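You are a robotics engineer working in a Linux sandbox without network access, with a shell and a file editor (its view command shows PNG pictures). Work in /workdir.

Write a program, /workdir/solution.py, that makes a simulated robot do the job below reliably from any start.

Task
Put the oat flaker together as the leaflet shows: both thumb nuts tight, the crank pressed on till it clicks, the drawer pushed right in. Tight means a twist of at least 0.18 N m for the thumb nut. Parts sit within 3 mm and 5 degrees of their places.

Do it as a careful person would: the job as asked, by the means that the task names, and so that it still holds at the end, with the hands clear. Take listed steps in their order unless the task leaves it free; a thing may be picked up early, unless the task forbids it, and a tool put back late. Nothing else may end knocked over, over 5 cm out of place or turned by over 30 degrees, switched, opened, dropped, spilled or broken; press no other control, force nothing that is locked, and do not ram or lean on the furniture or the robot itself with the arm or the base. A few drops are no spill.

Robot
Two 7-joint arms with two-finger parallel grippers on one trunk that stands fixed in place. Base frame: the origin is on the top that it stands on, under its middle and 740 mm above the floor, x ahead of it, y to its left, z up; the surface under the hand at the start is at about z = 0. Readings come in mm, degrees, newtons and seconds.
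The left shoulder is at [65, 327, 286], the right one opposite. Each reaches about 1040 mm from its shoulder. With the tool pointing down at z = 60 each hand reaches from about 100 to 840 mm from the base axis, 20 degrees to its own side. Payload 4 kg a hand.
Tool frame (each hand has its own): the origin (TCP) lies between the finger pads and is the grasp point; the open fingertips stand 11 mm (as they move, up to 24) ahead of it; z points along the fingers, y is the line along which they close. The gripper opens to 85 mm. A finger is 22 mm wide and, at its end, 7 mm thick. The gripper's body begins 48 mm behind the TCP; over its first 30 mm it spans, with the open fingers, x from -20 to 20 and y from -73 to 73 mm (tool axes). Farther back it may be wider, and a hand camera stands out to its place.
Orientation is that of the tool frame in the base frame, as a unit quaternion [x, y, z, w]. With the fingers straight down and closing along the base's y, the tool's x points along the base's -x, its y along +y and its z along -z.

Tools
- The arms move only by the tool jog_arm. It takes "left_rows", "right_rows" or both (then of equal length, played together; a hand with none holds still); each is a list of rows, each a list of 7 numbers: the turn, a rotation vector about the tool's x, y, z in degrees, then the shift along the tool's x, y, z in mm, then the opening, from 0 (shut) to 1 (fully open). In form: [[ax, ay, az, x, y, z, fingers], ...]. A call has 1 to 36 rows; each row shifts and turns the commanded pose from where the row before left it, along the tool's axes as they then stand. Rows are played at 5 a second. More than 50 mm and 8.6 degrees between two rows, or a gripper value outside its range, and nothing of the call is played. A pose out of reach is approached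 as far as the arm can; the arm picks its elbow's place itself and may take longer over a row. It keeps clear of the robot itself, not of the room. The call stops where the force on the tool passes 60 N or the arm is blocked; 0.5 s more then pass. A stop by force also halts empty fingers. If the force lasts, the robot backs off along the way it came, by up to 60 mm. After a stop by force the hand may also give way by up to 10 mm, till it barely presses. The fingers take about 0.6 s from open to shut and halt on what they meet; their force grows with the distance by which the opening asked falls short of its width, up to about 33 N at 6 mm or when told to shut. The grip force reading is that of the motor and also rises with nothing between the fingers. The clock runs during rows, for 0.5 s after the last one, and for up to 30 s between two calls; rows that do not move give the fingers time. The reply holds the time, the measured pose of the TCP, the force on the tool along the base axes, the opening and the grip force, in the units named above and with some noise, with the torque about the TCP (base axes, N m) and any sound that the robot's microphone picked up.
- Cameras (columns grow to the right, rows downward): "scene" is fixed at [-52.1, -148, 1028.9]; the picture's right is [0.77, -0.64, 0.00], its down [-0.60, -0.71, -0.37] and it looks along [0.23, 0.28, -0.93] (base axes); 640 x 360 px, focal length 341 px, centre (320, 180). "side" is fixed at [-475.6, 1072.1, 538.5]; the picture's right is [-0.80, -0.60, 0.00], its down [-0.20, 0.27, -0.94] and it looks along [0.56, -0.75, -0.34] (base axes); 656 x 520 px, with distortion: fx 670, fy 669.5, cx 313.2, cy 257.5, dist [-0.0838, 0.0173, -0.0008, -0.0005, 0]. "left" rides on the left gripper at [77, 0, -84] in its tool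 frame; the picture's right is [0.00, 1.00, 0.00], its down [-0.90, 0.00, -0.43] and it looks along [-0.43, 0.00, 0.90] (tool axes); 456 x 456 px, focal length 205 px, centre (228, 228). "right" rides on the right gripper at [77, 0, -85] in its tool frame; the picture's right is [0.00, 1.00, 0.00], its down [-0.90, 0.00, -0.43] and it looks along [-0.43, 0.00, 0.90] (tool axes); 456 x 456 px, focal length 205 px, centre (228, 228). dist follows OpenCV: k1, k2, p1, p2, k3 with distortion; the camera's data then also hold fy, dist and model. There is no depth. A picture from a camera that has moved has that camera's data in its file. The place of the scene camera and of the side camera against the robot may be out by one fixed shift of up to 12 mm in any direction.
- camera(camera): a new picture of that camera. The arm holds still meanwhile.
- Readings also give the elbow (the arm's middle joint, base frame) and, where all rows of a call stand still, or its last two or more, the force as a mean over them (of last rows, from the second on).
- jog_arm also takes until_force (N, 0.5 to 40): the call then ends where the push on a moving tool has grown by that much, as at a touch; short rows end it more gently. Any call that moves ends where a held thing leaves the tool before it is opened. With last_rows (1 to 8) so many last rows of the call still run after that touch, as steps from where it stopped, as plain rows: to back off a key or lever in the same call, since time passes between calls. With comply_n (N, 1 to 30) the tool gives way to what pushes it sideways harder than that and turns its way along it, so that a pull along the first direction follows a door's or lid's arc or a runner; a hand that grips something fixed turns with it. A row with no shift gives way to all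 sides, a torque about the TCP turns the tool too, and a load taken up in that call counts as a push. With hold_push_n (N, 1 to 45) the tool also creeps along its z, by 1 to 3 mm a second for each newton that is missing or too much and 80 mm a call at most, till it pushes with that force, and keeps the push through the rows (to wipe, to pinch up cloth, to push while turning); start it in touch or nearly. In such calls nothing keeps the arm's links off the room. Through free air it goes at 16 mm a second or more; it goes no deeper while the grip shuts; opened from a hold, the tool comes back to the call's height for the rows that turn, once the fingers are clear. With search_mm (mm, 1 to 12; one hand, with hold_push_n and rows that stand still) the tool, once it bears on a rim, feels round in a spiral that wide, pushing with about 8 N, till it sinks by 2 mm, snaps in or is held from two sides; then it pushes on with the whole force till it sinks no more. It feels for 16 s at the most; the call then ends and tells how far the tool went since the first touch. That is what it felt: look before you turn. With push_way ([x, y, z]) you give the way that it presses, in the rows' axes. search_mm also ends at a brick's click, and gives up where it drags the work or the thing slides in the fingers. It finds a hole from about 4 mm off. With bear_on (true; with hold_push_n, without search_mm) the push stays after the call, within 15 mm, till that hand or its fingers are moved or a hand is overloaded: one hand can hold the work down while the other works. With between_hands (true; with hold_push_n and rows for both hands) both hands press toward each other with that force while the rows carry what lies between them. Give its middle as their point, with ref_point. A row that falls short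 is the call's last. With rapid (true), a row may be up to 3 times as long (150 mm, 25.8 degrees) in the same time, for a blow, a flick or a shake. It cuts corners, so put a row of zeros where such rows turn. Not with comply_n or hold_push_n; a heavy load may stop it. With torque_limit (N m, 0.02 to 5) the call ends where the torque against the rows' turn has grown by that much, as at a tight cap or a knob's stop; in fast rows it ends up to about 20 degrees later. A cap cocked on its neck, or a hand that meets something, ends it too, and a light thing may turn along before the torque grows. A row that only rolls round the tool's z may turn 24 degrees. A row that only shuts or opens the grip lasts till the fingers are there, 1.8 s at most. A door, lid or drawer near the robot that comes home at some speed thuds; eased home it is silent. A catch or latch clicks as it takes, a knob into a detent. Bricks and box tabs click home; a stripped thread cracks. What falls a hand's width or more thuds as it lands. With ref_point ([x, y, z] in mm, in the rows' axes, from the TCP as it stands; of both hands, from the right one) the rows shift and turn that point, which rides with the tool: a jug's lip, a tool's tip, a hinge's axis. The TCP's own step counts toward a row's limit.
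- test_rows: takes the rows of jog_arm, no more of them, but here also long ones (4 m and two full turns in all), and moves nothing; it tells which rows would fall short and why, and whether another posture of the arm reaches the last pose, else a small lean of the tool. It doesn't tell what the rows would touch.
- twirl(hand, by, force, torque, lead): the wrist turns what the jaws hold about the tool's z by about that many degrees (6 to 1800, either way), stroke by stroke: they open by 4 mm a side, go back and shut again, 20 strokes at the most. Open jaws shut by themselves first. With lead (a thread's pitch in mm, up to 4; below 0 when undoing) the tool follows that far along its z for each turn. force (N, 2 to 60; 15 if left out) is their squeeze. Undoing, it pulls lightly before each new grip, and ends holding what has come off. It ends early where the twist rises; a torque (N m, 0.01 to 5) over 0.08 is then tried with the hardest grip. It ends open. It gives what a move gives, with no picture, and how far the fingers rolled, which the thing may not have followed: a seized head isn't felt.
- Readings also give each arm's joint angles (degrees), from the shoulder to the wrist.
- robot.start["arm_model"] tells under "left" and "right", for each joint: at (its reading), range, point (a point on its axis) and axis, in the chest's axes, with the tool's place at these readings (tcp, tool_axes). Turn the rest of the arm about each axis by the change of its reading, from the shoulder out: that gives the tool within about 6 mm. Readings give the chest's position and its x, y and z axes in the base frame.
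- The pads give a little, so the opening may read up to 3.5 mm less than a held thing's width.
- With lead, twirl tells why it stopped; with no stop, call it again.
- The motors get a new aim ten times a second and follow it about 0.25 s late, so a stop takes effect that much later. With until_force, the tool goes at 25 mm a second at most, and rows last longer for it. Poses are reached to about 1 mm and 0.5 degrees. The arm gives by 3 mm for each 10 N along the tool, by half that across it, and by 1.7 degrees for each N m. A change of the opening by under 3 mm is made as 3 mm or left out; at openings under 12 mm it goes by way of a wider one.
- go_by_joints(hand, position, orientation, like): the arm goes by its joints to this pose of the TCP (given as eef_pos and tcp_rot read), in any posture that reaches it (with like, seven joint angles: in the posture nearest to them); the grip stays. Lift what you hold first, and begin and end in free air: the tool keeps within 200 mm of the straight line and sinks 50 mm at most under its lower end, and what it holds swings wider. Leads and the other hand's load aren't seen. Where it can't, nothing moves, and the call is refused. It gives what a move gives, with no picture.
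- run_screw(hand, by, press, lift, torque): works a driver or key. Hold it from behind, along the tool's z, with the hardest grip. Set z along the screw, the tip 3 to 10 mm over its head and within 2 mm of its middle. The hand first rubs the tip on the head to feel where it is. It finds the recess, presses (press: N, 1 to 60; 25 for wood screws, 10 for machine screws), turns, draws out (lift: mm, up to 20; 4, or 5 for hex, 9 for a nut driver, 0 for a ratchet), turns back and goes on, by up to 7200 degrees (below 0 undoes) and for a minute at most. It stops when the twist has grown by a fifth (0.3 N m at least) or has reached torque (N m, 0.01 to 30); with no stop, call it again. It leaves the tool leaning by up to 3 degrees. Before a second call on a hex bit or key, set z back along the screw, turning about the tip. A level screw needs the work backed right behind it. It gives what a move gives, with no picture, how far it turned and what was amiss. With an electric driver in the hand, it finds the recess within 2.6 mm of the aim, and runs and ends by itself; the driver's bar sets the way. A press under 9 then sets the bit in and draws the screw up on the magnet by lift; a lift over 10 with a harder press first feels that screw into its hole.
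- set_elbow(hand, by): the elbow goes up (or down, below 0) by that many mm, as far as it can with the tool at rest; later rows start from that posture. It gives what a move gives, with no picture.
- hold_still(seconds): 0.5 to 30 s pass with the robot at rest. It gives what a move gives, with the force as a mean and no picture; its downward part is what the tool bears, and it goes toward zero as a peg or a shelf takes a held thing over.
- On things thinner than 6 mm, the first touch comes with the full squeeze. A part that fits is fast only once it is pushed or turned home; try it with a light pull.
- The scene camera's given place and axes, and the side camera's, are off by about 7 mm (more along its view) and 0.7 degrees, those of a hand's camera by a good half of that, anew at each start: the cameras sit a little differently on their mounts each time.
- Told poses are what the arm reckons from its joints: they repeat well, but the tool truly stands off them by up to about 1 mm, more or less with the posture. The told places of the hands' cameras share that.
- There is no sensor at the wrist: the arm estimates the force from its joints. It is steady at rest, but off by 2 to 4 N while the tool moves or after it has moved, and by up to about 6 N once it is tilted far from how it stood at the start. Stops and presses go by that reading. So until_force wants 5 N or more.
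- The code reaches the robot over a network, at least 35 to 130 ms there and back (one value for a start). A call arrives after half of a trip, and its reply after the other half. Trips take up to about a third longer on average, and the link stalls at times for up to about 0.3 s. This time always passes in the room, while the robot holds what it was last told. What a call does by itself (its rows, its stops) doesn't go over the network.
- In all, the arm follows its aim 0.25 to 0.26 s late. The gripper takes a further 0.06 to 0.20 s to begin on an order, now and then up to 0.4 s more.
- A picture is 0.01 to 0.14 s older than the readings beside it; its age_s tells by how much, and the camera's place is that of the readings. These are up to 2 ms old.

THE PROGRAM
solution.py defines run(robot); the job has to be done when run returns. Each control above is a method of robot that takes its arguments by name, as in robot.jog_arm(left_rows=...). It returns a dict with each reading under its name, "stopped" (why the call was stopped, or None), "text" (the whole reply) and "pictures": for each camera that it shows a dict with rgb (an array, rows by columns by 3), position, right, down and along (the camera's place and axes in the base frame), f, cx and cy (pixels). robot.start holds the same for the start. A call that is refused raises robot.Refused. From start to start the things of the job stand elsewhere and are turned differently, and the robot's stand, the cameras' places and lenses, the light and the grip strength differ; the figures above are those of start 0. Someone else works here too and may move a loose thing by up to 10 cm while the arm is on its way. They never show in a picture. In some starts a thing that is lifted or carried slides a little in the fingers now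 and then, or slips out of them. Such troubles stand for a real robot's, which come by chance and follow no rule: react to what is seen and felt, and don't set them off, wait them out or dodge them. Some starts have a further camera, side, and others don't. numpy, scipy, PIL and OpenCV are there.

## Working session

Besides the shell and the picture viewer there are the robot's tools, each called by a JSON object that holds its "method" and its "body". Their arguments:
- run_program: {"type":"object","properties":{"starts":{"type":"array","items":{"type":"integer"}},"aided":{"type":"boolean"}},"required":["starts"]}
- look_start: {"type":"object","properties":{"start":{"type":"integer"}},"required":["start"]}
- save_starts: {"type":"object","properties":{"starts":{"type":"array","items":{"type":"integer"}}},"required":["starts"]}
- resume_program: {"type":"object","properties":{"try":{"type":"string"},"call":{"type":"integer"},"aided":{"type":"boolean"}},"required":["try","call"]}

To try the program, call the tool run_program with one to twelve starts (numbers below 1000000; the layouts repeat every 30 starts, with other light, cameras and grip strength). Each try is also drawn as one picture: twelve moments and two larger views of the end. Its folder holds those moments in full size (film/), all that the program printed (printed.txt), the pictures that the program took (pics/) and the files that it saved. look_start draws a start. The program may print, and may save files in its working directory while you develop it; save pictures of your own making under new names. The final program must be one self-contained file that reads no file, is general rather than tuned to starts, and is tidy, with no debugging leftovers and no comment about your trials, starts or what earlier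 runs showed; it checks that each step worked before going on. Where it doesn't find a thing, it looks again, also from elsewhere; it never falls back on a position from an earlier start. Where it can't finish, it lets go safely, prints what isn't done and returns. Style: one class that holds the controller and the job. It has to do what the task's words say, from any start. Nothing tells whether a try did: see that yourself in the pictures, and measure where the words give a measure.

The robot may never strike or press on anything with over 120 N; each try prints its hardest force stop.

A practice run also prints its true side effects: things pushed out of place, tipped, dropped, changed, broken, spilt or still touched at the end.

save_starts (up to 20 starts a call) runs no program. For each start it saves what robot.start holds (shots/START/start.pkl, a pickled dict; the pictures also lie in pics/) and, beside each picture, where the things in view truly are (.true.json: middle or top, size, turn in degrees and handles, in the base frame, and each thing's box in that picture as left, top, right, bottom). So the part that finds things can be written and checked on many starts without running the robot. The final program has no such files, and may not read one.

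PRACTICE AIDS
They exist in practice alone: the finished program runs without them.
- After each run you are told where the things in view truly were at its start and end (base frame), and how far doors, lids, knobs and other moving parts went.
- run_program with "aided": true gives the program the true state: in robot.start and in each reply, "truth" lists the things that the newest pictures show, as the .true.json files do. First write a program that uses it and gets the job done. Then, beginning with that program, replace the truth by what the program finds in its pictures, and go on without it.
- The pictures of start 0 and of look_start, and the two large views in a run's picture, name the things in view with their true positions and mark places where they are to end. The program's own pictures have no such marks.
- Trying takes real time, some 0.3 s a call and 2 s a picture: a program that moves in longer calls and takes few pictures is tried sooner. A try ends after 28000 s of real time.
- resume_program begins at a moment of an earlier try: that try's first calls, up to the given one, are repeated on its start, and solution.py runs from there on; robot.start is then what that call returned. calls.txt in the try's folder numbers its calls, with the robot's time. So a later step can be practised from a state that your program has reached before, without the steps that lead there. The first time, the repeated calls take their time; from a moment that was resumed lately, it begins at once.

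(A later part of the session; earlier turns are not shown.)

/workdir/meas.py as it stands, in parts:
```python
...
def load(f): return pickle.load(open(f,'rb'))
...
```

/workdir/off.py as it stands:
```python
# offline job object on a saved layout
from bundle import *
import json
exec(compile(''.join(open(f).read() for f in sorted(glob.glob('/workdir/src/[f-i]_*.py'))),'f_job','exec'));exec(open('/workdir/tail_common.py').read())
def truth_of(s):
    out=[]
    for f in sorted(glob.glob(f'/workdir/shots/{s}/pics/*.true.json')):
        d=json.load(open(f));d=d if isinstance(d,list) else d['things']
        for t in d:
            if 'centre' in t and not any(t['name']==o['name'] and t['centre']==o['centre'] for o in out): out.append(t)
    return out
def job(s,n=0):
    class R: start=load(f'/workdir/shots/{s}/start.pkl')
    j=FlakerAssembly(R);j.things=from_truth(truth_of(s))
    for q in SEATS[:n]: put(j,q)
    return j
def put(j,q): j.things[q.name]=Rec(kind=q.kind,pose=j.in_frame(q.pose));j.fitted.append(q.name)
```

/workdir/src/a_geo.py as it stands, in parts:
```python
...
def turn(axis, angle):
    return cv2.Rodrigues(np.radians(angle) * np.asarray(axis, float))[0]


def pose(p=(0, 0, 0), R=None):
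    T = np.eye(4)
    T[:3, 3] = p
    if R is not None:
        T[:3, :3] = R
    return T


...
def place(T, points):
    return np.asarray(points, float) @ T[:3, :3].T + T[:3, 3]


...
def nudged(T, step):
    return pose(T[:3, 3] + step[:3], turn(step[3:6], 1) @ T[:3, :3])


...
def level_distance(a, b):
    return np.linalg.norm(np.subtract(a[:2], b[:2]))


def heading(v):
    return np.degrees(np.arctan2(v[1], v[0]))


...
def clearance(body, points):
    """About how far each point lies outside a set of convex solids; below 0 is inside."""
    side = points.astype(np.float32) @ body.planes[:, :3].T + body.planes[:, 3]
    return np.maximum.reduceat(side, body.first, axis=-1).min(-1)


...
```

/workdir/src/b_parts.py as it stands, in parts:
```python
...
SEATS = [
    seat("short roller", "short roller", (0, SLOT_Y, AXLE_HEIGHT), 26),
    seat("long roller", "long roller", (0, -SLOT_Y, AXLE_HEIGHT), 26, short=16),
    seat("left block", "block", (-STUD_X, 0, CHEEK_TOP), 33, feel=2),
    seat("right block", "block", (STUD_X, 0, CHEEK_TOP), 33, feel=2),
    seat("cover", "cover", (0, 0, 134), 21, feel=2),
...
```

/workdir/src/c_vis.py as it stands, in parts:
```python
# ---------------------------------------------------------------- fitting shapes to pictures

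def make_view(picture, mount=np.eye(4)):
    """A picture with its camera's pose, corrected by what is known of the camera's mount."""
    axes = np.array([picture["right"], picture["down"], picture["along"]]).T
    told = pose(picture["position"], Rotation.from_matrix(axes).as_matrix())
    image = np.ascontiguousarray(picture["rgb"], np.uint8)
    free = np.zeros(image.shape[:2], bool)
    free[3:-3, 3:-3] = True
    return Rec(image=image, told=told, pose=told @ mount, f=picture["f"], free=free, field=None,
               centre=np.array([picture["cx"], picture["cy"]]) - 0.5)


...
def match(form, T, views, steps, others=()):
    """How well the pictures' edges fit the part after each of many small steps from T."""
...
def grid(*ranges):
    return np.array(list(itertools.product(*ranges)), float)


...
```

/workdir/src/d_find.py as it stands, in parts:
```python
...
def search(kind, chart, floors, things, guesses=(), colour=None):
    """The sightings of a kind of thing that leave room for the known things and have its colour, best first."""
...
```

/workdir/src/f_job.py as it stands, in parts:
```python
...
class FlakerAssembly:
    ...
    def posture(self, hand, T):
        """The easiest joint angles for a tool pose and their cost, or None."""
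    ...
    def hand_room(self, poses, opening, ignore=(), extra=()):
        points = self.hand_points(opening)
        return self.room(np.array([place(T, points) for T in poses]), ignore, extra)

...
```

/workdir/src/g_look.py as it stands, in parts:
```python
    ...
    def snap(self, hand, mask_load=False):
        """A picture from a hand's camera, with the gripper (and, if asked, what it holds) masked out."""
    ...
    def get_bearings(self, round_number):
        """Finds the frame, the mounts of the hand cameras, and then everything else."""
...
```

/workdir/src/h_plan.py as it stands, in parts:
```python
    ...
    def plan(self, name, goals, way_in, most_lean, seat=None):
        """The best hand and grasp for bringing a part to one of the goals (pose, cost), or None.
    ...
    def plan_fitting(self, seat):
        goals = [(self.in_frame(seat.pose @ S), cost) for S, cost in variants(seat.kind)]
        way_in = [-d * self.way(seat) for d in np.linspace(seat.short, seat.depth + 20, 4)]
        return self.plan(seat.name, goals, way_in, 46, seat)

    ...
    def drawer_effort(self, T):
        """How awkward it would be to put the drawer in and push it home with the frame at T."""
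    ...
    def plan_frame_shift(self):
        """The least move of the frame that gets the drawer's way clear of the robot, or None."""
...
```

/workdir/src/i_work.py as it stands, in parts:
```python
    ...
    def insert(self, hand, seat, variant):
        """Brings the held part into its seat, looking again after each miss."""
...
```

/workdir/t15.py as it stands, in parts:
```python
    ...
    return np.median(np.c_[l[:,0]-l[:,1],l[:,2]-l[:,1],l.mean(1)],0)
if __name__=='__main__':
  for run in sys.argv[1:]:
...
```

```bash
cd /workdir && cat > tmp/z3.py <<'EOF'
import sys;sys.path.insert(0,'/workdir')
from off import *
for s in range(30):
    j=job(s);F=j.things['frame'].pose
    e=j.drawer_effort(F)
    k=job(s,8);o=k.plan_fitting(SEATS[8])
    print(s,place(F,(0,-20,0))[:2].round(),round(heading(F[:3,0])),'drawer',round(e,1),'crank',o and round(o.cost,1),o and o.grasp.lean,[a.shoulder.round() for a in j.arms.values()],flush=True)
EOF
timeout 550 python tmp/z3.py; grep -n "crank" src/b_parts.py
```

```text
0 [305. 166.] -93 drawer 1.5 crank 2.0 20 [array([ 60., 330., 286.]), array([  60., -330.,  286.])]
1 [263.  30.] -101 drawer 4.1 crank 2.5 20 [array([ 60., 330., 286.]), array([  60., -330.,  286.])]
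2 [320. 114.] -102 drawer 0.7 crank 3.1 20 [array([ 60., 330., 286.]), array([  60., -330.,  286.])]
3 [300.  95.] -78 drawer 1.5 crank 3.5 20 [array([ 60., 330., 286.]), array([  60., -330.,  286.])]
4 [307.  77.] -96 drawer 0.8 crank 3.1 20 [array([ 60., 330., 286.]), array([  60., -330.,  286.])]
5 [332.  60.] -106 drawer 0.3 crank 3.0 20 [array([ 60., 330., 286.]), array([  60., -330.,  286.])]
6 [306. 124.] -101 drawer 1.0 crank 2.9 20 [array([ 60., 330., 286.]), array([  60., -330.,  286.])]
7 [316.  51.] -87 drawer 1.5 crank 3.4 20 [array([ 60., 330., 286.]), array([  60., -330.,  286.])]
8 [326.  68.] -81 drawer 1.1 crank 3.1 20 [array([ 60., 330., 286.]), array([  60., -330.,  286.])]
9 [305.  98.] -102 drawer 0.6 crank 2.7 20 [array([ 60., 330., 286.]), array([  60., -330.,  286.])]
10 [298.  75.] -102 drawer 0.7 crank 3.0 20 [array([ 60., 330., 286.]), array([  60., -330.,  286.])]
11 [260. 183.] -84 drawer 1.1 crank 2.3 20 [array([ 60., 330., 286.]), array([  60., -330.,  286.])]
12 [343.  91.] -101 drawer 0.4 crank 2.7 20 [array([ 60., 330., 286.]), array([  60., -330.,  286.])]
13 [314. 111.] -82 drawer 0.8 crank 2.8 20 [array([ 60., 330., 286.]), array([  60., -330.,  286.])]
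14 [287.  85.] -109 drawer 0.8 crank 2.9 20 [array([ 60., 330., 286.]), array([  60., -330.,  286.])]
15 [355. 121.] -95 drawer 0.4 crank 2.3 20 [array([ 60., 330., 286.]), array([  60., -330.,  286.])]
16 [304.  98.] -94 drawer 0.8 crank 3.1 20 [array([ 60., 330., 286.]), array([  60., -330.,  286.])]
17 [355.  68.] -87 drawer 0.6 crank 3.3 20 [array([ 60., 330., 286.]), array([  60., -330.,  286.])]
18 [315.  45.] -97 drawer 0.8 crank 2.8 20 [array([ 60., 330., 286.]), array([  60., -330.,  286.])]
19 [298.  51.] -92 drawer 1.4 crank 2.9 20 [array([ 60., 330., 286.]), array([  60., -330.,  286.])]
20 [247. 284.] -73 drawer inf crank 1.9 20 [array([ 60., 330., 286.]), array([  60., -330.,  286.])]
21 [265. 190.] -75 drawer 1.0 crank 2.4 20 [array([ 60., 330., 286.]), array([  60., -330.,  286.])]
22 [260.  81.] -72 drawer inf crank 4.7 30 [array([ 60., 330., 286.]), array([  60., -330.,  286.])]
23 [252.  59.] -98 drawer 3.0 crank 2.7 20 [array([ 60., 330., 286.]), array([  60., -330.,  286.])]
24 [368. 111.] -100 drawer 0.3 crank 2.6 20 [array([ 60., 330., 286.]), array([  60., -330.,  286.])]
25 [305. 201.] -79 drawer 0.7 crank 2.3 20 [array([ 60., 330., 286.]), array([  60., -330.,  286.])]
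26 [313. 161.] -102 drawer 1.6 crank 2.7 20 [array([ 60., 330., 286.]), array([  60., -330.,  286.])]
27 [228. 260.] -110 drawer inf crank None None [array([ 60., 330., 286.]), array([  60., -330.,  286.])]
28 [312.  65.] -103 drawer 0.5 crank 2.9 20 [array([ 60., 330., 286.]), array([  60., -330.,  286.])]
29 [304. 133.] -95 drawer 0.7 crank 2.8 20 [array([ 60., 330., 286.]), array([  60., -330.,  286.])]
2:# The flaker's own frame stands on the table midway between the studs: x points to the crank's
70:    "crank": shape([box((17.25, HUB_LENGTH), (-6.1, 6.1), (-65.7, 0))],
99:    "crank": [rest(X, 90), rest(X, -90), rest(Y, -72.5, rank=1)],
238:    if kind == "crank":
259:            hub_out_of_sight = for_fitting and kind == "crank" and tool[:3, 0] @ T[:3, 2] < 0
285:    seat("crank", "crank", (62, -SLOT_Y, AXLE_HEIGHT), 17, way=-X, room=4.5, feel=3, hands=("right",)),
302:    if kind == "crank":
```

```bash
cd /workdir && sed -n 95,304p src/b_parts.py
```

```text
    "block": [rest(period=180), rest(Y, 90, rank=1), rest(X, 90, rank=1), rest(X, 12, rank=1),
              rest(X, 56, rank=1), rest(Y, 180, 180, rank=2)],
    "nut": [rest(period=1), rest(X, 90, rank=1), rest(X, 40, rank=1), rest(X, 180, 1, rank=2)],
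    "hopper": [rest(period=1), rest(X, 76, rank=1), rest(X, 90, rank=1), rest(X, 180, 1, rank=2)],
    "crank": [rest(X, 90), rest(X, -90), rest(Y, -72.5, rank=1)],
    "drawer": [rest(), rest(X, -90, rank=1), rest(Y, 90, rank=2), rest(Y, -90, rank=2), rest(X, 180, rank=2)],
}


def corners(kind, T):
    return place(T, SHAPES[kind].corners)


def middle(kind, T):
    return place(T, SHAPES[kind].middle)


def radius(kind):
    return np.linalg.norm(SHAPES[kind].corners - SHAPES[kind].middle, axis=1).max()


def lie_of(thing):
    """The way of lying that is nearest to a thing's pose."""
    def slant(up):
        return (np.hypot(*up[:2]), up[2]) if thing.kind in ("nut", "hopper") else (abs(up[0]), abs(up[1]), up[2])

    if thing.kind in ("nut", "hopper", "block"):
        return max(RESTS[thing.kind], key=lambda lie: np.dot(slant(lie.pose[2, :3]), slant(thing.pose[2, :3])))
    return max(RESTS[thing.kind], key=lambda lie: lie.pose[2, :3] @ thing.pose[2, :3])


def resting(kind, lie, spot, yaw):
    """The pose of a part that lies in a given way with its middle over a spot on a level top."""
    T = spin(Z, yaw) @ lie.pose
    return shifted(T, spot - np.r_[middle(kind, T)[:2], corners(kind, T)[:, 2].min()])


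# ---------------------------------------------------------------- the robot's own shape

HANDS = ("left", "right")
FULL_OPENING = 85.3


def fingertip(opening):
    """How far the fingertips stand ahead of the TCP."""
    return np.sqrt(57.15 ** 2 - (min(opening, 85.0) / 2 - 5) ** 2) - 32.5


def gripper_solids(opening):
    """Pads, knuckles and links of both fingers, then palm, body, wrist and camera (tool frame)."""
    half, tip = opening / 2, fingertip(opening)
    solids = []
    for s in (-1, 1):
        for width, corners in (
                (11, [(half, tip), (half + 7, tip), (half + 9.5, tip - 20), (half + 12, tip - 38), (half, tip - 38)]),
                (14, [(half + 1, tip - 38), (half + 16, tip - 34), (half + 31, tip - 48), (half + 1, tip - 52)]),
                (20, [(half + 2, tip - 46), (half + 31, tip - 46), (half / 2.5 + 56, -70), (8, -84), (5, -70)])):
            solids.append(prism((-width, width), [(s * y, z) for y, z in corners]))
    return solids + [box((-20, 20), (-38, 38), (-80, -48)), box((-38, 38), (-42, 42), (-145, -72)),
                     box((-48, 75), (-48, 48), (-200, -145)), box((38, 100), (-24, 24), (-118, -74))]


def skin(solids, spacing):
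    """Points all over the solids' edges and face diagonals."""
    points = []
    for corners in solids:
        for a, b in itertools.combinations(corners, 2):
            points.append(np.linspace(a, b, int(np.linalg.norm(b - a) / spacing) + 2))
    points = np.vstack(points)
    return points[np.unique((points / (0.5 * spacing)).round(), axis=0, return_index=True)[1]]


UPPER_ARM, FOREARM, WRIST_TO_TCP = 420.8, 314.3, 309.5
SWIVELS = np.radians(np.arange(-75, 76, 7.5))
TRUNK = [((0, 0, 0), (0, 0, 150), 55), ((-30, 0, 170), (-330, 0, 950), 35)]


def zyz(R):
    """Both sets of z-y-z angles of each of several rotations."""
    first = np.arctan2(R[:, 1, 2], R[:, 0, 2])
    bend = np.arccos(np.clip(R[:, 2, 2], -1, 1))
    last = np.arctan2(R[:, 2, 1], -R[:, 2, 0])
    both = np.stack([np.c_[first, bend, last], np.c_[first + np.pi, -bend, last + np.pi]])
    return (np.degrees(both) + 180) % 360 - 180


def postures(arm, T):
    """Joint angles and elbow places that reach a tool pose, and the wrist's place."""
    wrist = T[:3, 3] - WRIST_TO_TCP * T[:3, 2]
    span = np.linalg.norm(wrist - arm.shoulder)
    if not 245 < span < UPPER_ARM + FOREARM - 12:
        return np.zeros((0, 7)), np.zeros((0, 3)), wrist
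    line = (wrist - arm.shoulder) / span
    aside = unit(np.cross(Z, line))
    along = (span ** 2 + UPPER_ARM ** 2 - FOREARM ** 2) / (2 * span)
    out = np.cos(SWIVELS)[:, None] * np.cross(line, aside) + np.sin(SWIVELS)[:, None] * aside
    elbows = arm.shoulder + along * line + np.sqrt(UPPER_ARM ** 2 - along ** 2) * out
    upper, lower = unit(elbows - arm.shoulder), unit(wrist - elbows)
    hinge = unit(np.cross(upper, lower))
    shoulder = zyz(np.stack([np.cross(hinge, upper), hinge, upper], axis=2))
    hand = zyz(np.stack([np.cross(hinge, lower), hinge, lower], axis=1) @ (T[:3, :3] * (-1, -1, 1)))
    bend = np.full((len(SWIVELS), 1), angle_between(upper[0], lower[0]))
    joints = np.vstack([np.hstack([s, bend, h]) for s in shoulder for h in hand])
    return joints * arm.signs, np.tile(elbows, (4, 1)), wrist


def line_distance(points, a, b):
    a, run = np.asarray(a, float), np.subtract(b, a)
    t = np.clip((points - a) @ run / (run @ run), 0, 1)
    return np.linalg.norm(points - a - t[..., None] * run, axis=-1)


# ---------------------------------------------------------------- ways to hold the parts

ROLLERS = ("short roller", "long roller")
LEANS = (0, -10, 10, -20, 20, -30, 30, -36, 36, -45, 45, -54, 54, -60, 60)


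def pinches(kind, T):
    """Where a part can be pinched: (middle, closing axis, width, depth for the fingertips, cost).

    Returns those that serve for fitting it, and those that only serve for moving it about.
    """
    up = T[2, :3]

    def round_about(axis, middle, width, depth, cost=0.0, rolls=(0, -12, 12, -24, 24)):
        if abs(axis @ up) > 0.8:
            first = unit(np.cross(axis, (0.0, 1.0, 0.001)))
            return [(middle, turn(axis, a) @ first, width, depth, cost) for a in range(0, 180, 15)]
        return [(middle, turn(axis, a) @ unit(np.cross(axis, up)), width, depth, cost + (a / 20) ** 2) for a in rolls]

    if kind in ROLLERS:
        return round_about(X, (0, 0, 0), 36, 8 if kind == "short roller" else 5), [(11 * up, X, 61, 5.5, 2)]
    if kind == "block":
        return ([((0, 0, 6), X, 18, 5, 0), ((0, 0, 6), Y, 68, 4.5, 1.5)],
                [((0, 0, 6), Z, 12, 7, 1.5)] + [((0, y, 6), X, 18, 5, 3) for y in (-24, 24)])
    if kind == "cover":
        places = (0, 8, 0), (0, 1.8, 2), (-24, 6, 2), (24, 6, 2)
        return [((x, 0, 3), Y, 52, depth, cost) for x, depth, cost in places], []
    if kind == "nut":
        return round_about(Z, (0, 0, 11), 28, 6 if up[2] > -0.5 else 4.2), [((0, 0, 8.4), Z, 17, 6, 1)]
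    if kind == "hopper":
        return round_about(Z, (0, 0, 63), 58, 12), round_about(Z, (0, 0, 9.4), 38, 8, 3) if abs(up[2]) < 0.5 else []
    if kind == "crank":
        return [((19.25, 0, -25.5), X, 4, 7.5, 0)], round_about(X, (40, 0, -60), 22, 6, 1)
    if kind == "frame":
        return [], [((x, 0, 105), X, 24, 13, 0) for x in (-45, 45)]
    return [((0, -30, 32), X, 62, 10, 0)], [((0, 20, 23), X, 62, 3, 3), ((28 * np.sign(up[0]), 0, 23), Z, 46, 18, 1)]


def grasps(kind, T, for_fitting=True):
    """Tool poses that take a part lying at T, at various leans."""
    firm, makeshift = pinches(kind, T)
    for middle, closing, width, depth, cost in firm if for_fitting else firm + makeshift:
        closing = T[:3, :3] @ closing
        if abs(closing[2]) > 0.45:
            continue
        down = unit(closing * closing[2] - Z)
        for y, lean in itertools.product((closing, -closing), LEANS):
            ahead = np.cross(y, down) * (1 if lean >= 0 else -1)
            c, s = np.cos(np.radians(lean)), np.sin(np.radians(abs(lean)))
            z = c * down + s * ahead
            tips = place(T, middle) + depth * down + 11 * ((c - c * c + s * s) * ahead - s * down)
            tool = pose(tips - fingertip(width) * z, np.c_[np.cross(y, z), y, z])
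            hub_out_of_sight = for_fitting and kind == "crank" and tool[:3, 0] @ T[:3, 2] < 0
            yield Rec(tool=tool, width=width, lean=lean, opening=None,
                      cost=cost + (lean / (24 if lean < 0 else 16)) ** 2 + 8 * hub_out_of_sight)


# ---------------------------------------------------------------- where the parts go

def seat(name, kind, at, depth, way=-Z, short=0.0, room=0.8, feel=0.0, hands=HANDS):
    """A part's place in the frame, which it enters along way over so many mm.

    short: how far before its place it is let go; room: the least that the hand needs there;
    feel: how widely to feel for the hole if it does not go in; hands: those that may fit it.
    """
    return Rec(name=name, kind=kind, pose=pose(at), depth=depth, way=way, short=short, room=room, feel=feel,
               hands=hands)


SEATS = [
    seat("short roller", "short roller", (0, SLOT_Y, AXLE_HEIGHT), 26),
    seat("long roller", "long roller", (0, -SLOT_Y, AXLE_HEIGHT), 26, short=16),
    seat("left block", "block", (-STUD_X, 0, CHEEK_TOP), 33, feel=2),
    seat("right block", "block", (STUD_X, 0, CHEEK_TOP), 33, feel=2),
    seat("cover", "cover", (0, 0, 134), 21, feel=2),
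    seat("left nut", "nut", (-STUD_X, 0, 140), 16, short=7.5, feel=2),
    seat("right nut", "nut", (STUD_X, 0, 140), 16, short=7.5, feel=2),
    seat("hopper", "hopper", (0, 0, 132.6), 7.4, feel=3),
    seat("crank", "crank", (62, -SLOT_Y, AXLE_HEIGHT), 17, way=-X, room=4.5, feel=3, hands=("right",)),
    seat("drawer", "drawer", (0, -2.5, BASE_TOP), 90, way=Y, short=52),
]


def variants(kind):
    """The turns of a part on its seat that are just as good, each with a cost."""
    if kind == "short roller":
        return [(spin(X, a) @ spin(Z, b), 0) for a in range(0, 360, 12) for b in (0, 180)]
    if kind == "long roller":
        return [(spin(X, a), 0) for a in range(0, 360, 12)]
    if kind == "block":
        return [(spin(Z, b), 0) for b in (0, 180)]
    if kind == "cover":
        return [(flip @ spin(Z, b), 0) for b in (0, 180) for flip in (np.eye(4), shifted(spin(X, 180), 6 * Z))]
    if kind in ("nut", "hopper"):
        return [(spin(Z, b), 0) for b in range(0, 360, 30)]
    if kind == "crank":
        return [(spin(X, a), -3.5) for a in range(-160, 161, 5)]
    return [(pose(2 * Z), 0)]
```

```bash
cd /workdir && grep -n "def make_view" -A22 src/c_vis.py; cat bundle.py | head -30; cat > replay.py <<'EOF'
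# offline replay of get_bearings from the pictures of a run: replay(run, layout) -> job
from off import *
def replay(run,layout):
    j=job(layout);truth=j.things;j.things={}
    pics=[]
    for f in sorted(glob.glob(f'/workdir/runs/{run}/pics/*.json'),key=lambda f:int(os.path.basename(f).split('_')[0])):
        n,h=os.path.basename(f)[:-5].split('_')[:2]
        if h in HANDS and int(n)>0: d=json.load(open(f));d['file']=f[:-5]+'.png';d['hand']=h;pics.append(d)
    j.error=lambda k,T:''
    def look_from(hand,eye,azimuth,lean):
        R=turn(Z,azimuth)@turn(Y,CAMERA_LEAN-lean)@POINTING_DOWN;T=pose(np.subtract(eye,R@CAMERA_PLACE),R)
        if not j.posture(hand,T) or j.hand_room([T],FULL_OPENING)<20: return None
        for d in pics[:3]:
            if d['hand']==hand and np.linalg.norm(np.subtract(d['position'],eye))<14:
                del pics[:pics.index(d)+1]
                d['rgb']=cv2.imread(d['file'])[...,::-1].copy()
                j.ask=lambda *a,**k:{'pictures':{hand:d}};j.tool=lambda h:T
                return j.snap(hand)
        print('no picture for',hand,eye);return None
    j.look_from=look_from
    j.get_bearings(0);del j.tool,j.ask
    return j,truth
if __name__=='__main__':
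    j,truth=replay(sys.argv[1],int(sys.argv[2]))
    pickle.dump({n:vars(t) for n,t in j.things.items()},open(f'/workdir/tmp/things_{sys.argv[1]}.pkl','wb'))
    for n,t in j.things.items(): print(n,t.pose[:3,3],round(heading(t.pose[:3,0])),round(t.score,2))
    for n,t in truth.items(): print('TRUE',n,t.pose[:3,3],round(heading(t.pose[:3,0])))
    print(j.drawer_effort(j.things['frame'].pose));t0=time.time();o=j.plan_frame_shift();print(o and gap(j.things['frame'].pose,o.goal),time.time()-t0)
EOF
sed -i '2a import os' replay.py; timeout 570 python replay.py 044_start237 27
```

```text
3:def make_view(picture, mount=np.eye(4)):
4-    """A picture with its camera's pose, corrected by what is known of the camera's mount."""
5-    axes = np.array([picture["right"], picture["down"], picture["along"]]).T
6-    told = pose(picture["position"], Rotation.from_matrix(axes).as_matrix())
7-    image = np.ascontiguousarray(picture["rgb"], np.uint8)
8-    free = np.zeros(image.shape[:2], bool)
9-    free[3:-3, 3:-3] = True
10-    return Rec(image=image, told=told, pose=told @ mount, f=picture["f"], free=free, field=None,
11-               centre=np.array([picture["cx"], picture["cy"]]) - 0.5)
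12-
13-
14-def project(view, points):
15-    """Pixel places and depths of base-frame points."""
16-    local = (points - view.pose[:3, 3]) @ view.pose[:3, :3]
17-    depth = np.maximum(local[..., 2], 1.0)
18-    return local[..., :2] / depth[..., None] * view.f + view.centre, depth
19-
20-
21-def sample(image, uv):
22-    uv = uv.astype(np.float32)
23-    values = cv2.remap(image, uv[..., 0], uv[..., 1], cv2.INTER_LINEAR, borderMode=cv2.BORDER_REPLICATE)
24-    return values.astype(np.float32)
25-
from dev import *
import inspect
def lv(f):
    d=load(f);v=Rec(**d['view']);v.field=None
    th={n:Rec(**t) for n,t in d['things'].items() if t['kind'] in SHAPES}
    if d.get('held'): th[d['held']['name']].pose=v.tool@d['held']['grip']
    return v,th,d
def defaults(f): return {k:p.default for k,p in inspect.signature(f).parameters.items()}
def bundle(make,par,groups,fixed=(),reaches=(2,1.5,1.5,1.2,1,1),sig=1.0):
    """groups: Rec(views,T,spread,axes,which)"""
    names=[k for k in par if k not in fixed];p0=dict(par);par=dict(par);n=len(names)
    for reach in reaches:
        N=np.eye(n)/sig**2;b=np.array([p0[k]-par[k] for k in names])/sig**2;sc=[]
        forms={}
        for g in groups:
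            if g.which not in forms: forms[g.which]=[make(which=g.which,**par)]+[make(which=g.which,**{**par,k:par[k]+0.1}) for k in names]
            F=forms[g.which]
            r=fit(F[0],g.T,g.views,g.spread,(reach,reach),g.others,g.axes);g.T=r.pose;sc.append(r.score)
            A=[];O=[];W=[]
            for v in g.views:
                P,uv,nr=edges_in_view(F[0],g.T,v,g.others)
                if len(P)<5: continue
                off,st,sl=edge_terms(F[0],g.T,v,reach,g.others);J=[]
                for f in F[1:]:
                    P2,t2=outline(f,place(inv(g.T),v.pose[:3,3]));P2=place(g.T,P2)
                    d=np.linalg.norm(P[:,None]-P2[None],axis=2);i=d.argmin(1)
                    j=((project(v,P2[i])[0]-uv)*nr).sum(1)/0.1;j[d.min(1)>0.35]=0;J.append(j)
                A.append(np.c_[np.array(J).T,sl]);O.append(off);W.append(weights(off,st,reach))
            A=np.vstack(A);O=np.concatenate(O);W=np.concatenate(W)/(0.4*reach)**2/len(g.views)**.5/3
            H=A.T*W@A;r=A.T*W@O
left camera [-1.75 -0.52  6.71  0.18  0.14  0.08] frame [245.61 253.67   2.23] 0.54 6
right camera [ 2.25  1.72  0.45 -0.12 -0.18 -0.17] frame [246.13 252.7    1.87] 0.63 4
  stock one board 0.64 
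  stock other board 0.57 
  stock drawer 0.67 
  stock hopper 0.47 
  stock cover 0.57 
  stock long roller 0.53 
  stock short roller 0.62 
  stock crank 0.51 
  stock left block 0.65 
  stock right block 0.61 
  stock left nut 0.68 
  stock right nut 0.67 
frame [246.13 252.7    1.87] -110 0.51
leaflet [476.77 334.3    0.72] -91 0.61
one board [ 147.02 -150.55   -0.12] 84 0.64
other board [195.76 502.5    0.6 ] 83 0.57
drawer [  87.21 -189.14    9.72] 173 0.67
hopper [272.85   9.05   2.25] 0 0.47
cover [138.97 544.08  20.1 ] 83 0.57
long roller [200.64 546.6   30.44] -97 0.53
short roller [260.46 539.54  30.04] 83 0.62
crank [ 161.81 -158.16   20.89] -96 0.51
left block [282.62 405.21  28.2 ] 175 0.65
right block [193.59  95.33  19.19] 115 0.61
left nut [155.45 -75.64   9.92] -4 0.68
right nut [ 95.88 -69.24  10.3 ] 0 0.67
TRUE frame [246.79 253.16   0.  ] -110
TRUE short roller [260. 540.  28.] -97
TRUE long roller [200.74 547.19  28.  ] -97
TRUE left block [194.   95.   17.7] 115
TRUE right block [284.  406.   25.7] 175
TRUE cover [139. 545.  18.] -97
TRUE hopper [272.  10.   0.] 7
TRUE drawer [  87.95 -188.95    8.  ] 174
TRUE left nut [ 96.  -69.    8.3] -96
TRUE right nut [155.  -76.    8.3] -96
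TRUE crank [ 164.42 -155.22   19.  ] -97
TRUE leaflet [478. 336.   0.] -91
TRUE roller board [196. 503.   0.] -97
TRUE hopper board [ 147. -150.    0.] -96
inf
None 5.46666145324707
```

```bash
cd /workdir && cat > tmp/z4.py <<'EOF'
import sys;sys.path.insert(0,'/workdir')
from off import *
j=job(27)
if len(sys.argv)>1: j.things={n:Rec(**t) for n,t in pickle.load(open('tmp/things_044_start237.pkl','rb')).items()}
def spare(T, thing): return clearance(SHAPES[thing.kind].body, place(inv(thing.pose) @ T, SHAPES["rough frame"].points)).min()
start=j.things['frame'].pose
print({n:round(float(spare(start,t))) for n,t in j.things.items()})
steps = grid(range(-75, 76, 15), range(-75, 76, 15), [0], [0], [0], range(-27, 28, 9))
for step in sorted(steps, key=lambda step: np.linalg.norm(step * (1, 1, 1, 1, 1, 1.2))):
    goal=nudged(start,step)
    cr={n:round(float(spare(goal,t))) for n,t in j.things.items() if n!='frame' and spare(goal,t)<min(spare(start,t)-1,15)}
    if cr and min(cr.values())<3: continue
    e=j.drawer_effort(goal)
    if e<9:
        o=j.plan("frame", [(goal, 0)], [0 * Z, FRAME_LIFT * Z], 21)
        print(step[[0,1,5]],round(level_distance(place(goal,(0,-20,0)),place(start,(0,-20,0)))),cr,round(e,1),o and (o.hand,round(o.cost,1)))
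EOF
timeout 250 python tmp/z4.py 1 | head -50; echo; timeout 250 python tmp/z4.py | head -30; python top.py 27 20 22 2>&1 | tail -2; cat top.py | tail -3
```

```text
{'frame': 0, 'leaflet': 46, 'one board': 215, 'other board': 36, 'drawer': 303, 'hopper': 114, 'cover': 123, 'long roller': 113, 'short roller': 141, 'crank': 330, 'left block': 37, 'right block': 43, 'left nut': 247, 'right nut': 261}
[ 30. -30.  27.] 49 {} 2.6 ('left', np.float64(0.7))
[  0. -45.  27.] 54 {'right block': 10} 2.3 ('left', np.float64(0.7))
[-15. -45.  27.] 57 {'right block': 12} 3.3 ('left', np.float64(0.7))
[ 15. -45.  27.] 56 {'right block': 8} 2.3 ('left', np.float64(0.7))
[ 45. -15.  27.] 50 {} 3.6 ('left', np.float64(0.6))
[-30. -45.  27.] 63 {'right block': 13} 4.1 ('left', np.float64(0.8))
[ 30. -45.  27.] 61 {'right block': 7} 1.9 ('left', np.float64(0.7))
[ 45. -30.  27.] 59 {'leaflet': 15} 1.8 ('left', np.float64(0.6))
[ 15. -60.  18.] 68 {'right block': 4} 2.7 ('left', np.float64(0.6))
[ 45. -45.  18.] 67 {'right block': 14} 2.1 ('left', np.float64(0.6))
[-15. -60.  27.] 71 {'right block': 3} 1.9 ('left', np.float64(0.7))
[ 30. -60.  18.] 72 {'right block': 4} 2.1 ('left', np.float64(0.6))
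[ 45. -45.  27.] 70 {'leaflet': 15, 'right block': 5} 1.6 ('left', np.float64(0.7))
[-30. -60.  27.] 76 {'right block': 4} 2.1 ('left', np.float64(0.7))
[ 45. -60.  18.] 79 {'right block': 4} 1.9 ('left', np.float64(0.6))
[ 60. -45.  18.] 78 {'leaflet': 9, 'right block': 14} 1.7 ('left', np.float64(0.6))
[ 30. -75.   9.] 83 {'right block': 4} 2.5 ('left', np.float64(0.6))
[-45. -60.  27.] 83 {'right block': 4} 2.3 ('left', np.float64(0.9))
[ 60. -60.  18.] 88 {'leaflet': 9, 'right block': 4} 1.7 ('left', np.float64(0.6))
[ 45. -75.   9.] 90 {'leaflet': 13, 'right block': 4} 2.0 ('left', np.float64(0.6))
[-60. -60.  27.] 92 {'right block': 4} 2.6 ('left', np.float64(1.1))
[-75. -45.  27.] 93 {} 4.8 ('left', np.float64(1.5))
[ 45. -75.  27.] 95 {'leaflet': 15, 'right block': 3} 0.9 ('left', np.float64(0.7))
[-75. -60.  27.] 103 {'right block': 5} 3.1 ('left', np.float64(1.4))

{'frame': 0, 'short roller': 141, 'long roller': 113, 'left block': 44, 'right block': 38, 'cover': 124, 'hopper': 116, 'drawer': 302, 'left nut': 264, 'right nut': 250, 'crank': 329, 'leaflet': 47, 'roller board': 36, 'hopper board': 214}
[ 30. -30.  27.] 49 {} 2.4 ('left', np.float64(0.7))
[  0. -45.  27.] 54 {'left block': 10} 2.3 ('left', np.float64(0.7))
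[-15. -45.  27.] 57 {'left block': 12} 3.2 ('left', np.float64(0.7))
[ 15. -45.  27.] 56 {'left block': 8} 2.3 ('left', np.float64(0.7))
[ 45. -15.  27.] 50 {} 3.4 ('left', np.float64(0.6))
[-30. -45.  27.] 63 {'left block': 13} 4.0 ('left', np.float64(0.8))
[ 30. -45.  27.] 62 {'left block': 7} 1.8 ('left', np.float64(0.7))
[ 45. -30.  27.] 59 {} 1.8 ('left', np.float64(0.7))
[  0. -60.  18.] 66 {'left block': 5} 4.3 ('left', np.float64(0.7))
[ 15. -60.  18.] 68 {'left block': 5} 2.6 ('left', np.float64(0.7))
[ 45. -45.  18.] 67 {'left block': 14} 2.0 ('left', np.float64(0.6))
[  0. -60.  27.] 69 {'left block': 3} 1.7 ('left', np.float64(0.7))
[60.  0. 27.] 60 {'leaflet': 4} 3.5 ('left', np.float64(0.6))
[-15. -60.  27.] 71 {'left block': 4} 1.8 ('left', np.float64(0.7))
[ 60. -15.  27.] 64 {'leaflet': 3} 1.7 ('left', np.float64(0.6))
[ 30. -60.  18.] 72 {'left block': 5} 2.1 ('left', np.float64(0.7))
[-45. -45.  27.] 71 {'left block': 14} 4.3 ('left', np.float64(1.1))
[ 45. -45.  27.] 70 {'left block': 6} 1.5 ('left', np.float64(0.7))
[-30. -60.  27.] 76 {'left block': 5} 2.0 ('left', np.float64(0.8))
[ 60. -30.  27.] 71 {'leaflet': 3} 1.8 ('left', np.float64(0.7))
[ 45. -60.  18.] 79 {'left block': 5} 1.8 ('left', np.float64(0.6))
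[ 60. -45.  18.] 78 {'left block': 14, 'leaflet': 10} 1.7 ('left', np.float64(0.6))
[ 30. -75.   9.] 83 {'left block': 4} 2.4 ('left', np.float64(0.6))
[-45. -60.  27.] 83 {'left block': 5} 2.2 ('left', np.float64(0.9))
[ 60. -45.  27.] 80 {'left block': 5, 'leaflet': 3} 1.3 ('left', np.float64(0.7))
[ 60. -60.  18.] 89 {'left block': 5, 'leaflet': 10} 1.7 ('left', np.float64(0.6))
[ 45. -75.   9.] 90 {'left block': 5, 'leaflet': 14} 2.0 ('left', np.float64(0.6))
[-60. -60.  27.] 92 {'left block': 5} 2.6 ('left', np.float64(1.2))
[ 60. -60.  27.] 91 {'left block': 3, 'leaflet': 3} 0.8 ('left', np.float64(0.7))
        j=job(s);im=top(j,j.free_spots('drawer'));cv2.putText(im,str(s),(10,30),0,1,(0,0,0),2);ims.append(im)
    while len(ims)%2: ims.append(ims[0]*0)
    cv2.imwrite('tmp/top.png',np.vstack([np.hstack(ims[i:i+2]) for i in range(0,len(ims),2)]))
```

```bash
cd /workdir && ls runs/044_start237/film; P=runs/044_start237/pics; ls $P | grep png | sort -n | awk -F_ '$1>150 && $1<270' | tr '\n' ' '; for f in $(ls $P | grep json | sort -n | awk -F_ '$1>175 && $1<250'); do echo -n "$f "; cat $P/$f | tr -d '\n ' | cut -c1-130; echo; done
```

```text
00_0s.png
01_79s.png
02_121s.png
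03_184s.png
04_261s.png
05_393s.png
06_484s.png
07_704s.png
08_970s.png
09_1385s.png
10_1664s.png
11_1864s.png
154_left.png 158_left.png 160_left.png 169_left.png 179_right.png 181_right.png 188_right.png 190_right.png 192_right.png 195_right.png 197_right.png 202_right.png 204_right.png 219_right.png 229_right.png 232_right.png 235_right.png 238_right.png 243_right.png 245_right.png 252_right.png 254_right.png 256_right.png 264_right.png 179_right.json {"position":[345.9,-58.6,184.7],"right":[0.0071,1.0,-0.0044],"down":[0.7003,-0.0017,0.7138],"along":[0.7138,-0.0081,-0.7003],"f":2

181_right.json {"position":[345.9,-59.5,144.6],"right":[0.0065,1.0,-0.0045],"down":[0.701,-0.0013,0.7131],"along":[0.713,-0.0079,-0.701],"f":205.

188_right.json {"position":[176.0,163.7,215.4],"right":[-0.917,0.3386,-0.2109],"down":[0.1012,0.709,0.6979],"along":[0.3858,0.6186,-0.6844],"f":2

190_right.json {"position":[174.5,164.4,214.4],"right":[-0.9132,0.3463,-0.2149],"down":[0.1156,0.7256,0.6783],"along":[0.3907,0.5946,-0.7027],"f"

192_right.json {"position":[175.2,164.2,212.5],"right":[-0.9156,0.3383,-0.2176],"down":[0.1089,0.7293,0.6756],"along":[0.3872,0.5948,-0.7045],"f"

195_right.json {"position":[174.7,158.3,203.9],"right":[-0.9129,0.3468,-0.2152],"down":[0.0851,0.6775,0.7306],"along":[0.3992,0.6487,-0.648],"f":

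197_right.json {"position":[175.4,150.8,186.5],"right":[-0.9128,0.3464,-0.2165],"down":[0.0258,0.5777,0.8158],"along":[0.4077,0.739,-0.5362],"f":

202_right.json {"position":[175.6,139.7,162.1],"right":[-0.9153,0.3436,-0.2102],"down":[-0.0566,0.4069,0.9117],"along":[0.3988,0.8464,-0.3531],"f

204_right.json {"position":[179.6,132.4,142.1],"right":[-0.9112,0.3524,-0.2135],"down":[-0.1267,0.2534,0.959],"along":[0.392,0.9009,-0.1863],"f":

219_right.json {"position":[320.2,-60.5,20.9],"right":[0.0097,1.0,-0.0059],"down":[-0.0234,0.0061,0.9997],"along":[0.9997,-0.0096,0.0235],"f":205

229_right.json {"position":[360.0,-36.1,262.0],"right":[0.2575,0.9663,-0.0012],"down":[0.8362,-0.2222,0.5014],"along":[0.4843,-0.1301,-0.8652],"f

232_right.json {"position":[472.1,34.3,261.5],"right":[0.984,-0.1779,-0.0001],"down":[-0.1539,-0.8515,0.5014],"along":[-0.0893,-0.4933,-0.8652],"

235_right.json {"position":[552.9,-69.5,261.3],"right":[-0.0852,-0.9964,0.0025],"down":[-0.8624,0.075,0.5007],"along":[-0.4991,0.0405,-0.8656],"f

238_right.json {"position":[446.7,-159.5,261.9],"right":[-0.9962,0.0877,-0.0019],"down":[0.0751,0.8626,0.5005],"along":[0.0456,0.4983,-0.8658],"f

243_right.json {"position":[346.3,-60.8,186.1],"right":[0.0152,0.9999,-0.0028],"down":[0.6953,-0.0085,0.7186],"along":[0.7185,-0.0128,-0.6954],"f

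245_right.json {"position":[346.7,-60.7,146.6],"right":[0.0143,0.9999,0.0001],"down":[0.7003,-0.0101,0.7138],"along":[0.7137,-0.0101,-0.7004],"f"
```

```bash
cd /workdir && P=runs/044_start237/pics; python mont.py tmp/m.png 4 0.8 $P/188_right.png $P/190_right.png $P/192_right.png $P/195_right.png $P/197_right.png $P/202_right.png $P/204_right.png $P/219_right.png; grep -n "def fit_in_hand" -A32 src/c_vis.py src/d_find.py | cut -d- -f3- ; grep -n "^def fit(" -A40 src/c_vis.py | cut -d- -f2-
```

```text
src/c_vis.py:156:def fit_in_hand(form, T, view, others, pivot):
    """Like fit, for a part that may have slid between the pads, and turned there by up to pivot degrees."""
    axes = view.tool[:3, :3]
    slips = grid(np.arange(-8, 8.1), [0], np.arange(-6, 12.1), [0], np.arange(-pivot, pivot + 1, 2), [0])
    steps = slips @ np.kron(np.eye(2), axes.T)
    steps[:, :3] += np.radians(np.cross(steps[:, 3:], T[:3, 3] - view.tool[:3, 3]))
    scores = match(form, T, [view], steps, others)
    spread = (1.5, 0.5, 1.5, 0.6, pivot / 10, 0.6)
    fits = [fit(form, nudged(T, step), [view], spread, (2.5, 2, 1.5, 1.2, 1.2, 1), others, axes)
            for step in [np.zeros(6)] + peaks(steps, scores, 7, 3)]
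    shifts, twists = np.transpose([apart(T, f.pose) for f in fits])
    return fits[np.argmax([f.score for f in fits] - 0.005 * (shifts + twists) - (shifts / 25) ** 2)]


def fit_mount(form, T, views):
    """The pose of a standing part and the offset of the camera that took the views, found together."""
    loose = [refine(form, T, [view], (6, 6, 6, 0.5, 0.5, 3), slack=15) for view in views]
    poses = [seen.pose for seen in loose]
    state = np.zeros(12)
    prior = np.array([30, 30, 0.7, 0.15, 0.15, 10, 6, 6, 8, 0.5, 0.5, 0.5]) ** -2.0
    play = np.diag(np.array([0.3, 0.3, 0.3, 0.06, 0.06, 0.06]) ** 2)
    for reach in (2, 1.5, 1.2, 1.2, 1):
        normal, right = np.diag(prior), -prior * state
        for i, view in enumerate(views):
            poses[i] = fit(form, poses[i], [view], (2, 2, 2, 1, 1, 1), (reach,)).pose
            offset, strength, slopes = edge_terms(form, poses[i], view, reach)
            information = slopes.T * weights(offset, strength, reach) @ slopes / 4 + 1e-6 * np.eye(6)
            trust = np.linalg.inv(np.linalg.inv(information) + play)

            def miss(s):
                camera = view.told @ nudged(np.eye(4), s[6:])
                return gap(nudged(T, s[:6]), camera @ inv(view.pose) @ poses[i])

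83:def fit(form, T, views, spread, reaches=(3, 2, 1.5, 1.2, 1), others=(), axes=np.eye(3)):
    """Refines a pose on the pictures' edges.

    spread tells how far the pose may be off along and about the given axes.  Returns the pose
    and the share of the part's edges that the pictures bear out.
    """
    frame = np.kron(np.eye(2), axes)
    prior = frame @ np.diag(np.asarray(spread, float) ** -2) @ frame.T
    start = T
    for reach in reaches:
        terms = [edge_terms(form, T, view, reach, others) for view in views]
        offset, strength, slopes = (np.concatenate(t) for t in zip(*terms))
        if len(offset) < 12:
            return Rec(pose=start, score=0.0, count=len(offset))
        step = np.zeros(6)
        for _ in range(4):
            w = weights(offset - slopes @ step, strength, reach) / (0.4 * reach) ** 2
            step = np.linalg.solve(slopes.T * w @ slopes + prior,
                                   slopes.T * w @ offset + prior @ gap(T, start))
        T = nudged(T, step)
    near = np.exp(-((offset - slopes @ step) / 0.8) ** 2)
    return Rec(pose=T, score=float(np.mean(near * np.minimum(strength / 0.45, 1))), count=len(offset))


def edge_field(image):
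    """Each pixel's edge as a vector at twice its angle, of a length between 0 and 1."""
    gx, gy = (cv2.Sobel(image, cv2.CV_32F, *d, ksize=3) / 8 for d in ((1, 0), (0, 1)))
    field = np.dstack([(gx * gx - gy * gy).sum(2), 2 * (gx * gy).sum(2)])
    floor = 0.06 * (cv2.blur(image.mean(2, np.float32), (5, 5)) + 25)
    return field / (np.linalg.norm(field, axis=2) + floor ** 2)[..., None]


def match(form, T, views, steps, others=()):
    """How well the pictures' edges fit the part after each of many small steps from T."""
    turns = Rotation.from_rotvec(steps[:, 3:], degrees=True).as_matrix()
    total, count = np.zeros(len(steps)), 0
    for view in views:
        points, _, normals = edges_in_view(form, T, view, others)
        every = len(points) // 160 + 1
        points, normals = points[::every], normals[::every]
        if len(points) < 5:
```

View /workdir/tmp/m.png

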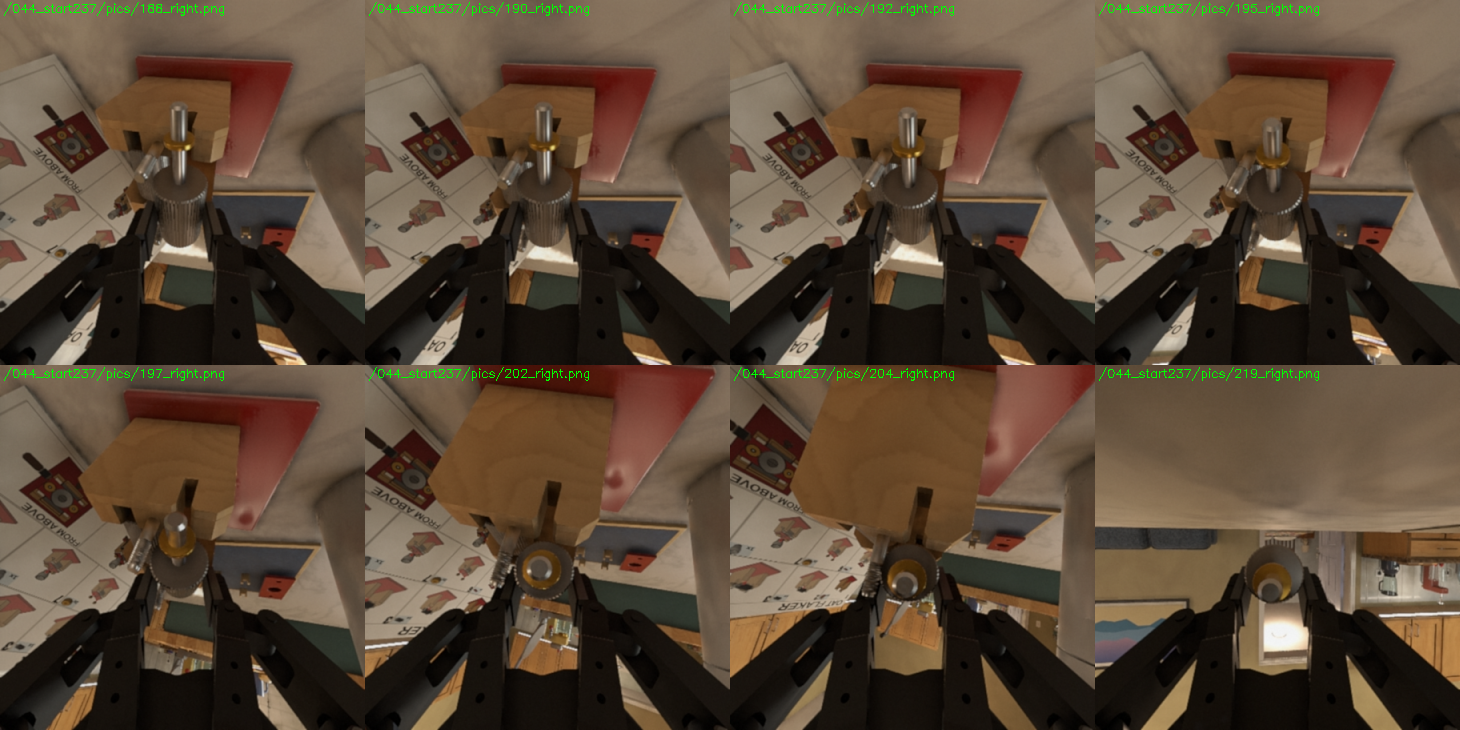

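```bash
cd /workdir && cat > tmp/z5.py <<'EOF'
import re,glob,numpy as np,collections
st=collections.defaultdict(list);W=collections.defaultdict(list)
for f in sorted(glob.glob('runs/0[34]*/log.txt')):
    cur=None
    for l in open(f):
        if l.startswith('picked'):
            m=re.match(r'picked (.*) (left|right) lean (\S+) width (\S+)',l)
            k=m[1].replace('left ','').replace('right ','');cur=dict(f=f[5:-8],lean=int(m[3]),tw=[],sh=[]);st[k].append(cur);W[k].append(float(m[4]))
        elif l.startswith('  held') and cur is not None:
            v=np.array(re.search(r'\[(.*?)\]',l)[1].split(),float);cur['tw'].append(v[3:]);cur['sh'].append(v[:3])
for k,L in st.items():
    L=[c for c in L if c['tw']]
    t=np.array([np.linalg.norm(np.sum(c['tw'],0)) for c in L])
    print(k,len(L),'twist pct',np.percentile(t,[50,90,100]).round(1),'width',np.percentile(W[k],[0,10,50,90,100]).round(1))
    for c,x in zip(L,t):
        if x>7: print('    ',c['f'],c['lean'],[round(v[1],1) for v in np.array(c['tw']).tolist()],np.sum(c['sh'],0).round(1))
print([(c['lean'],round(float(np.sum(c['tw'],0)[1]),1)) for k in('long roller','short roller') for c in st[k] if c['tw'] and c['lean']])
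EOF
python tmp/z5.py
```

```text
short roller 50 twist pct [1.4 2.2 2.6] width [35.5 35.5 35.6 35.7 36.1]
long roller 50 twist pct [0.8 3.  4.5] width [35.5 35.5 35.6 35.7 36. ]
block 147 twist pct [ 0.7  1.2 16. ] width [ 0.  11.9 18.  68.  68. ]
     035_start76 -36 [16.0] [-3.   0.2 10. ]
     041_start223 -36 [14.7] [-1.2  0.1  6.1]
cover 51 twist pct [0.8 1.5 7.2] width [51.8 51.9 52.  52.1 52.4]
     036_start79 0 [7.2] [ 0.2 -0.1  3.1]
nut 95 twist pct [1.2 2.5 3.9] width [26.8 27.2 27.6 28.1 28.5]
hopper 49 twist pct [0.3 0.7 0.9] width [ 0.  56.  57.2 58.1 58.1]
crank 53 twist pct [0.8 2.1 8.1] width [ 0.   4.8  4.8  4.9 22. ]
     032_start97 20 [0.1, 2.0, 2.0, 2.0, 2.0] [-1.4 -0.1 -0.3]
drawer 77 twist pct [0.6 2.4 4.6] width [61.9 61.9 62.  62.1 62.4]Traceback (most recent call last):
  File "/workdir/tmp/z5.py", line 14, in <module>
    print(k,len(L),'twist pct',np.percentile(t,[50,90,100]).round(1),'width',np.percentile(W[k],[0,10,50,90,100]).round(1))
                               ~~~~~~~~~~~~~^^^^^^^^^^^^^^^
    return _quantile_unchecked(
        a, q, axis, out, overwrite_input, method, keepdims, weights)
    return _ureduce(a,
                    func=_quantile_ureduce_func,
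    ...<5 lines>...
                    overwrite_input=overwrite_input,
                    method=method)
    r = func(a, **kwargs)
    result = _quantile(arr,
                       quantiles=q,
    ...<2 lines>...
                       out=out,
                       weights=wgt)
    slices_having_nans = np.isnan(arr[-1, ...])
                                  ~~~^^^^^^^^^
IndexError: index -1 is out of bounds for axis 0 with size 0
```

```bash
cd /workdir && cat rep.py && grep -h " camera " runs/041*/log.txt | head -24
```

```text
def rep(f,*pairs):
    f=f if '.' in f else next(__import__('glob').iglob(f'/workdir/src/{f}_*.py'));s=open(f).read()
    for a,b in zip(pairs[::2],pairs[1::2]):
        if s.count(a)!=1: print('!!!',s.count(a),'matches in',f,':',a[:70])
        else: s=s.replace(a,b)
    open(f,'w').write(s)
def fn(f,name,new):
    "replace (or delete) a whole def"
    import re
    f=next(__import__('glob').iglob(f'/workdir/src/{f}_*.py'));s=open(f).read()
    m=re.search(r'^( *)def '+name+r'\(.*\n(?:(?:\1 .*)?\n)*',s,re.M)
    if not m: return print('!!! no def',name)
    tail=m.group(0)[len(m.group(0).rstrip('\n')):]
    open(f,'w').write(s[:m.start()]+(new.strip('\n')+tail if new else '')+s[m.end():])
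left camera [ 0.98  1.2  -7.23  0.08  0.27  0.04] frame [316.92  70.68  -0.76] 0.77 6
right camera [ 3.99 -0.46  7.43  0.24  0.35  0.37] frame [316.28  71.22  -0.59] 0.77 6
left camera [-1.51  2.7   5.09  0.09  0.24  0.31] frame [280.07 184.51  -0.61] 0.75 6
right camera [-0.01 -1.09  5.18 -0.44  0.08  0.22] frame [279.36 183.87  -0.73] 0.73 6
left camera [ 0.76  0.54  5.25 -0.39 -0.27 -0.03] frame [362.6   86.82  -0.82] 0.75 6
right camera [-1.49 -0.86 -3.64 -0.19  0.39 -0.04] frame [362.72  87.08  -0.38] 0.69 6
left camera [-1.33  2.    6.17  0.15 -0.12 -0.15] frame [333.05 112.95   0.53] 0.67 6
right camera [-0.16  0.52  3.2  -0.22  0.11 -0.05] frame [333.53 112.72   0.22] 0.64 6
left camera [-1.62  1.7   3.42 -0.06 -0.36 -0.32] frame [305.24  77.55  -1.15] 0.65 6
right camera [-2.6   0.51 -5.97  0.46 -0.52 -0.18] frame [305.34  78.18  -1.12] 0.78 6
left camera [ 2.8  -1.48  3.89  0.26  0.07 -0.07] frame [375.85 119.99  -0.77] 0.76 6
right camera [-1.6  -3.04  6.49 -0.03 -0.   -0.24] frame [376.56 119.96  -0.51] 0.76 6
left camera [ 4.12  0.56 -1.19  0.13  0.41  0.18] frame [323.49  96.01   0.61] 0.69 6
right camera [ 0.4   0.74  5.74 -0.06 -0.06 -0.01] frame [324.44  95.57   0.4 ] 0.77 6
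left camera [-0.72  0.95  1.21  0.48  0.02 -0.01] frame [374.6   69.14   1.13] 0.74 6
right camera [-3.89 -1.2  -2.74 -0.71 -0.17 -0.19] frame [374.79  68.98   0.43] 0.65 6
left camera [-2.62  2.47  4.28 -0.09 -0.05 -0.18] frame [333.28  42.47   0.29] 0.7 6
right camera [ 2.9  -0.41 -2.52 -0.15  0.05 -0.01] frame [334.07  43.38   0.01] 0.67 6
left camera [ 3.75  3.72 -4.47 -0.1  -0.07 -0.41] frame [317.37  50.46  -2.26] 0.7 6
right camera [-0.31  1.97 -1.86 -0.06 -0.43  0.03] frame [317.97  50.55  -1.51] 0.66 6
```

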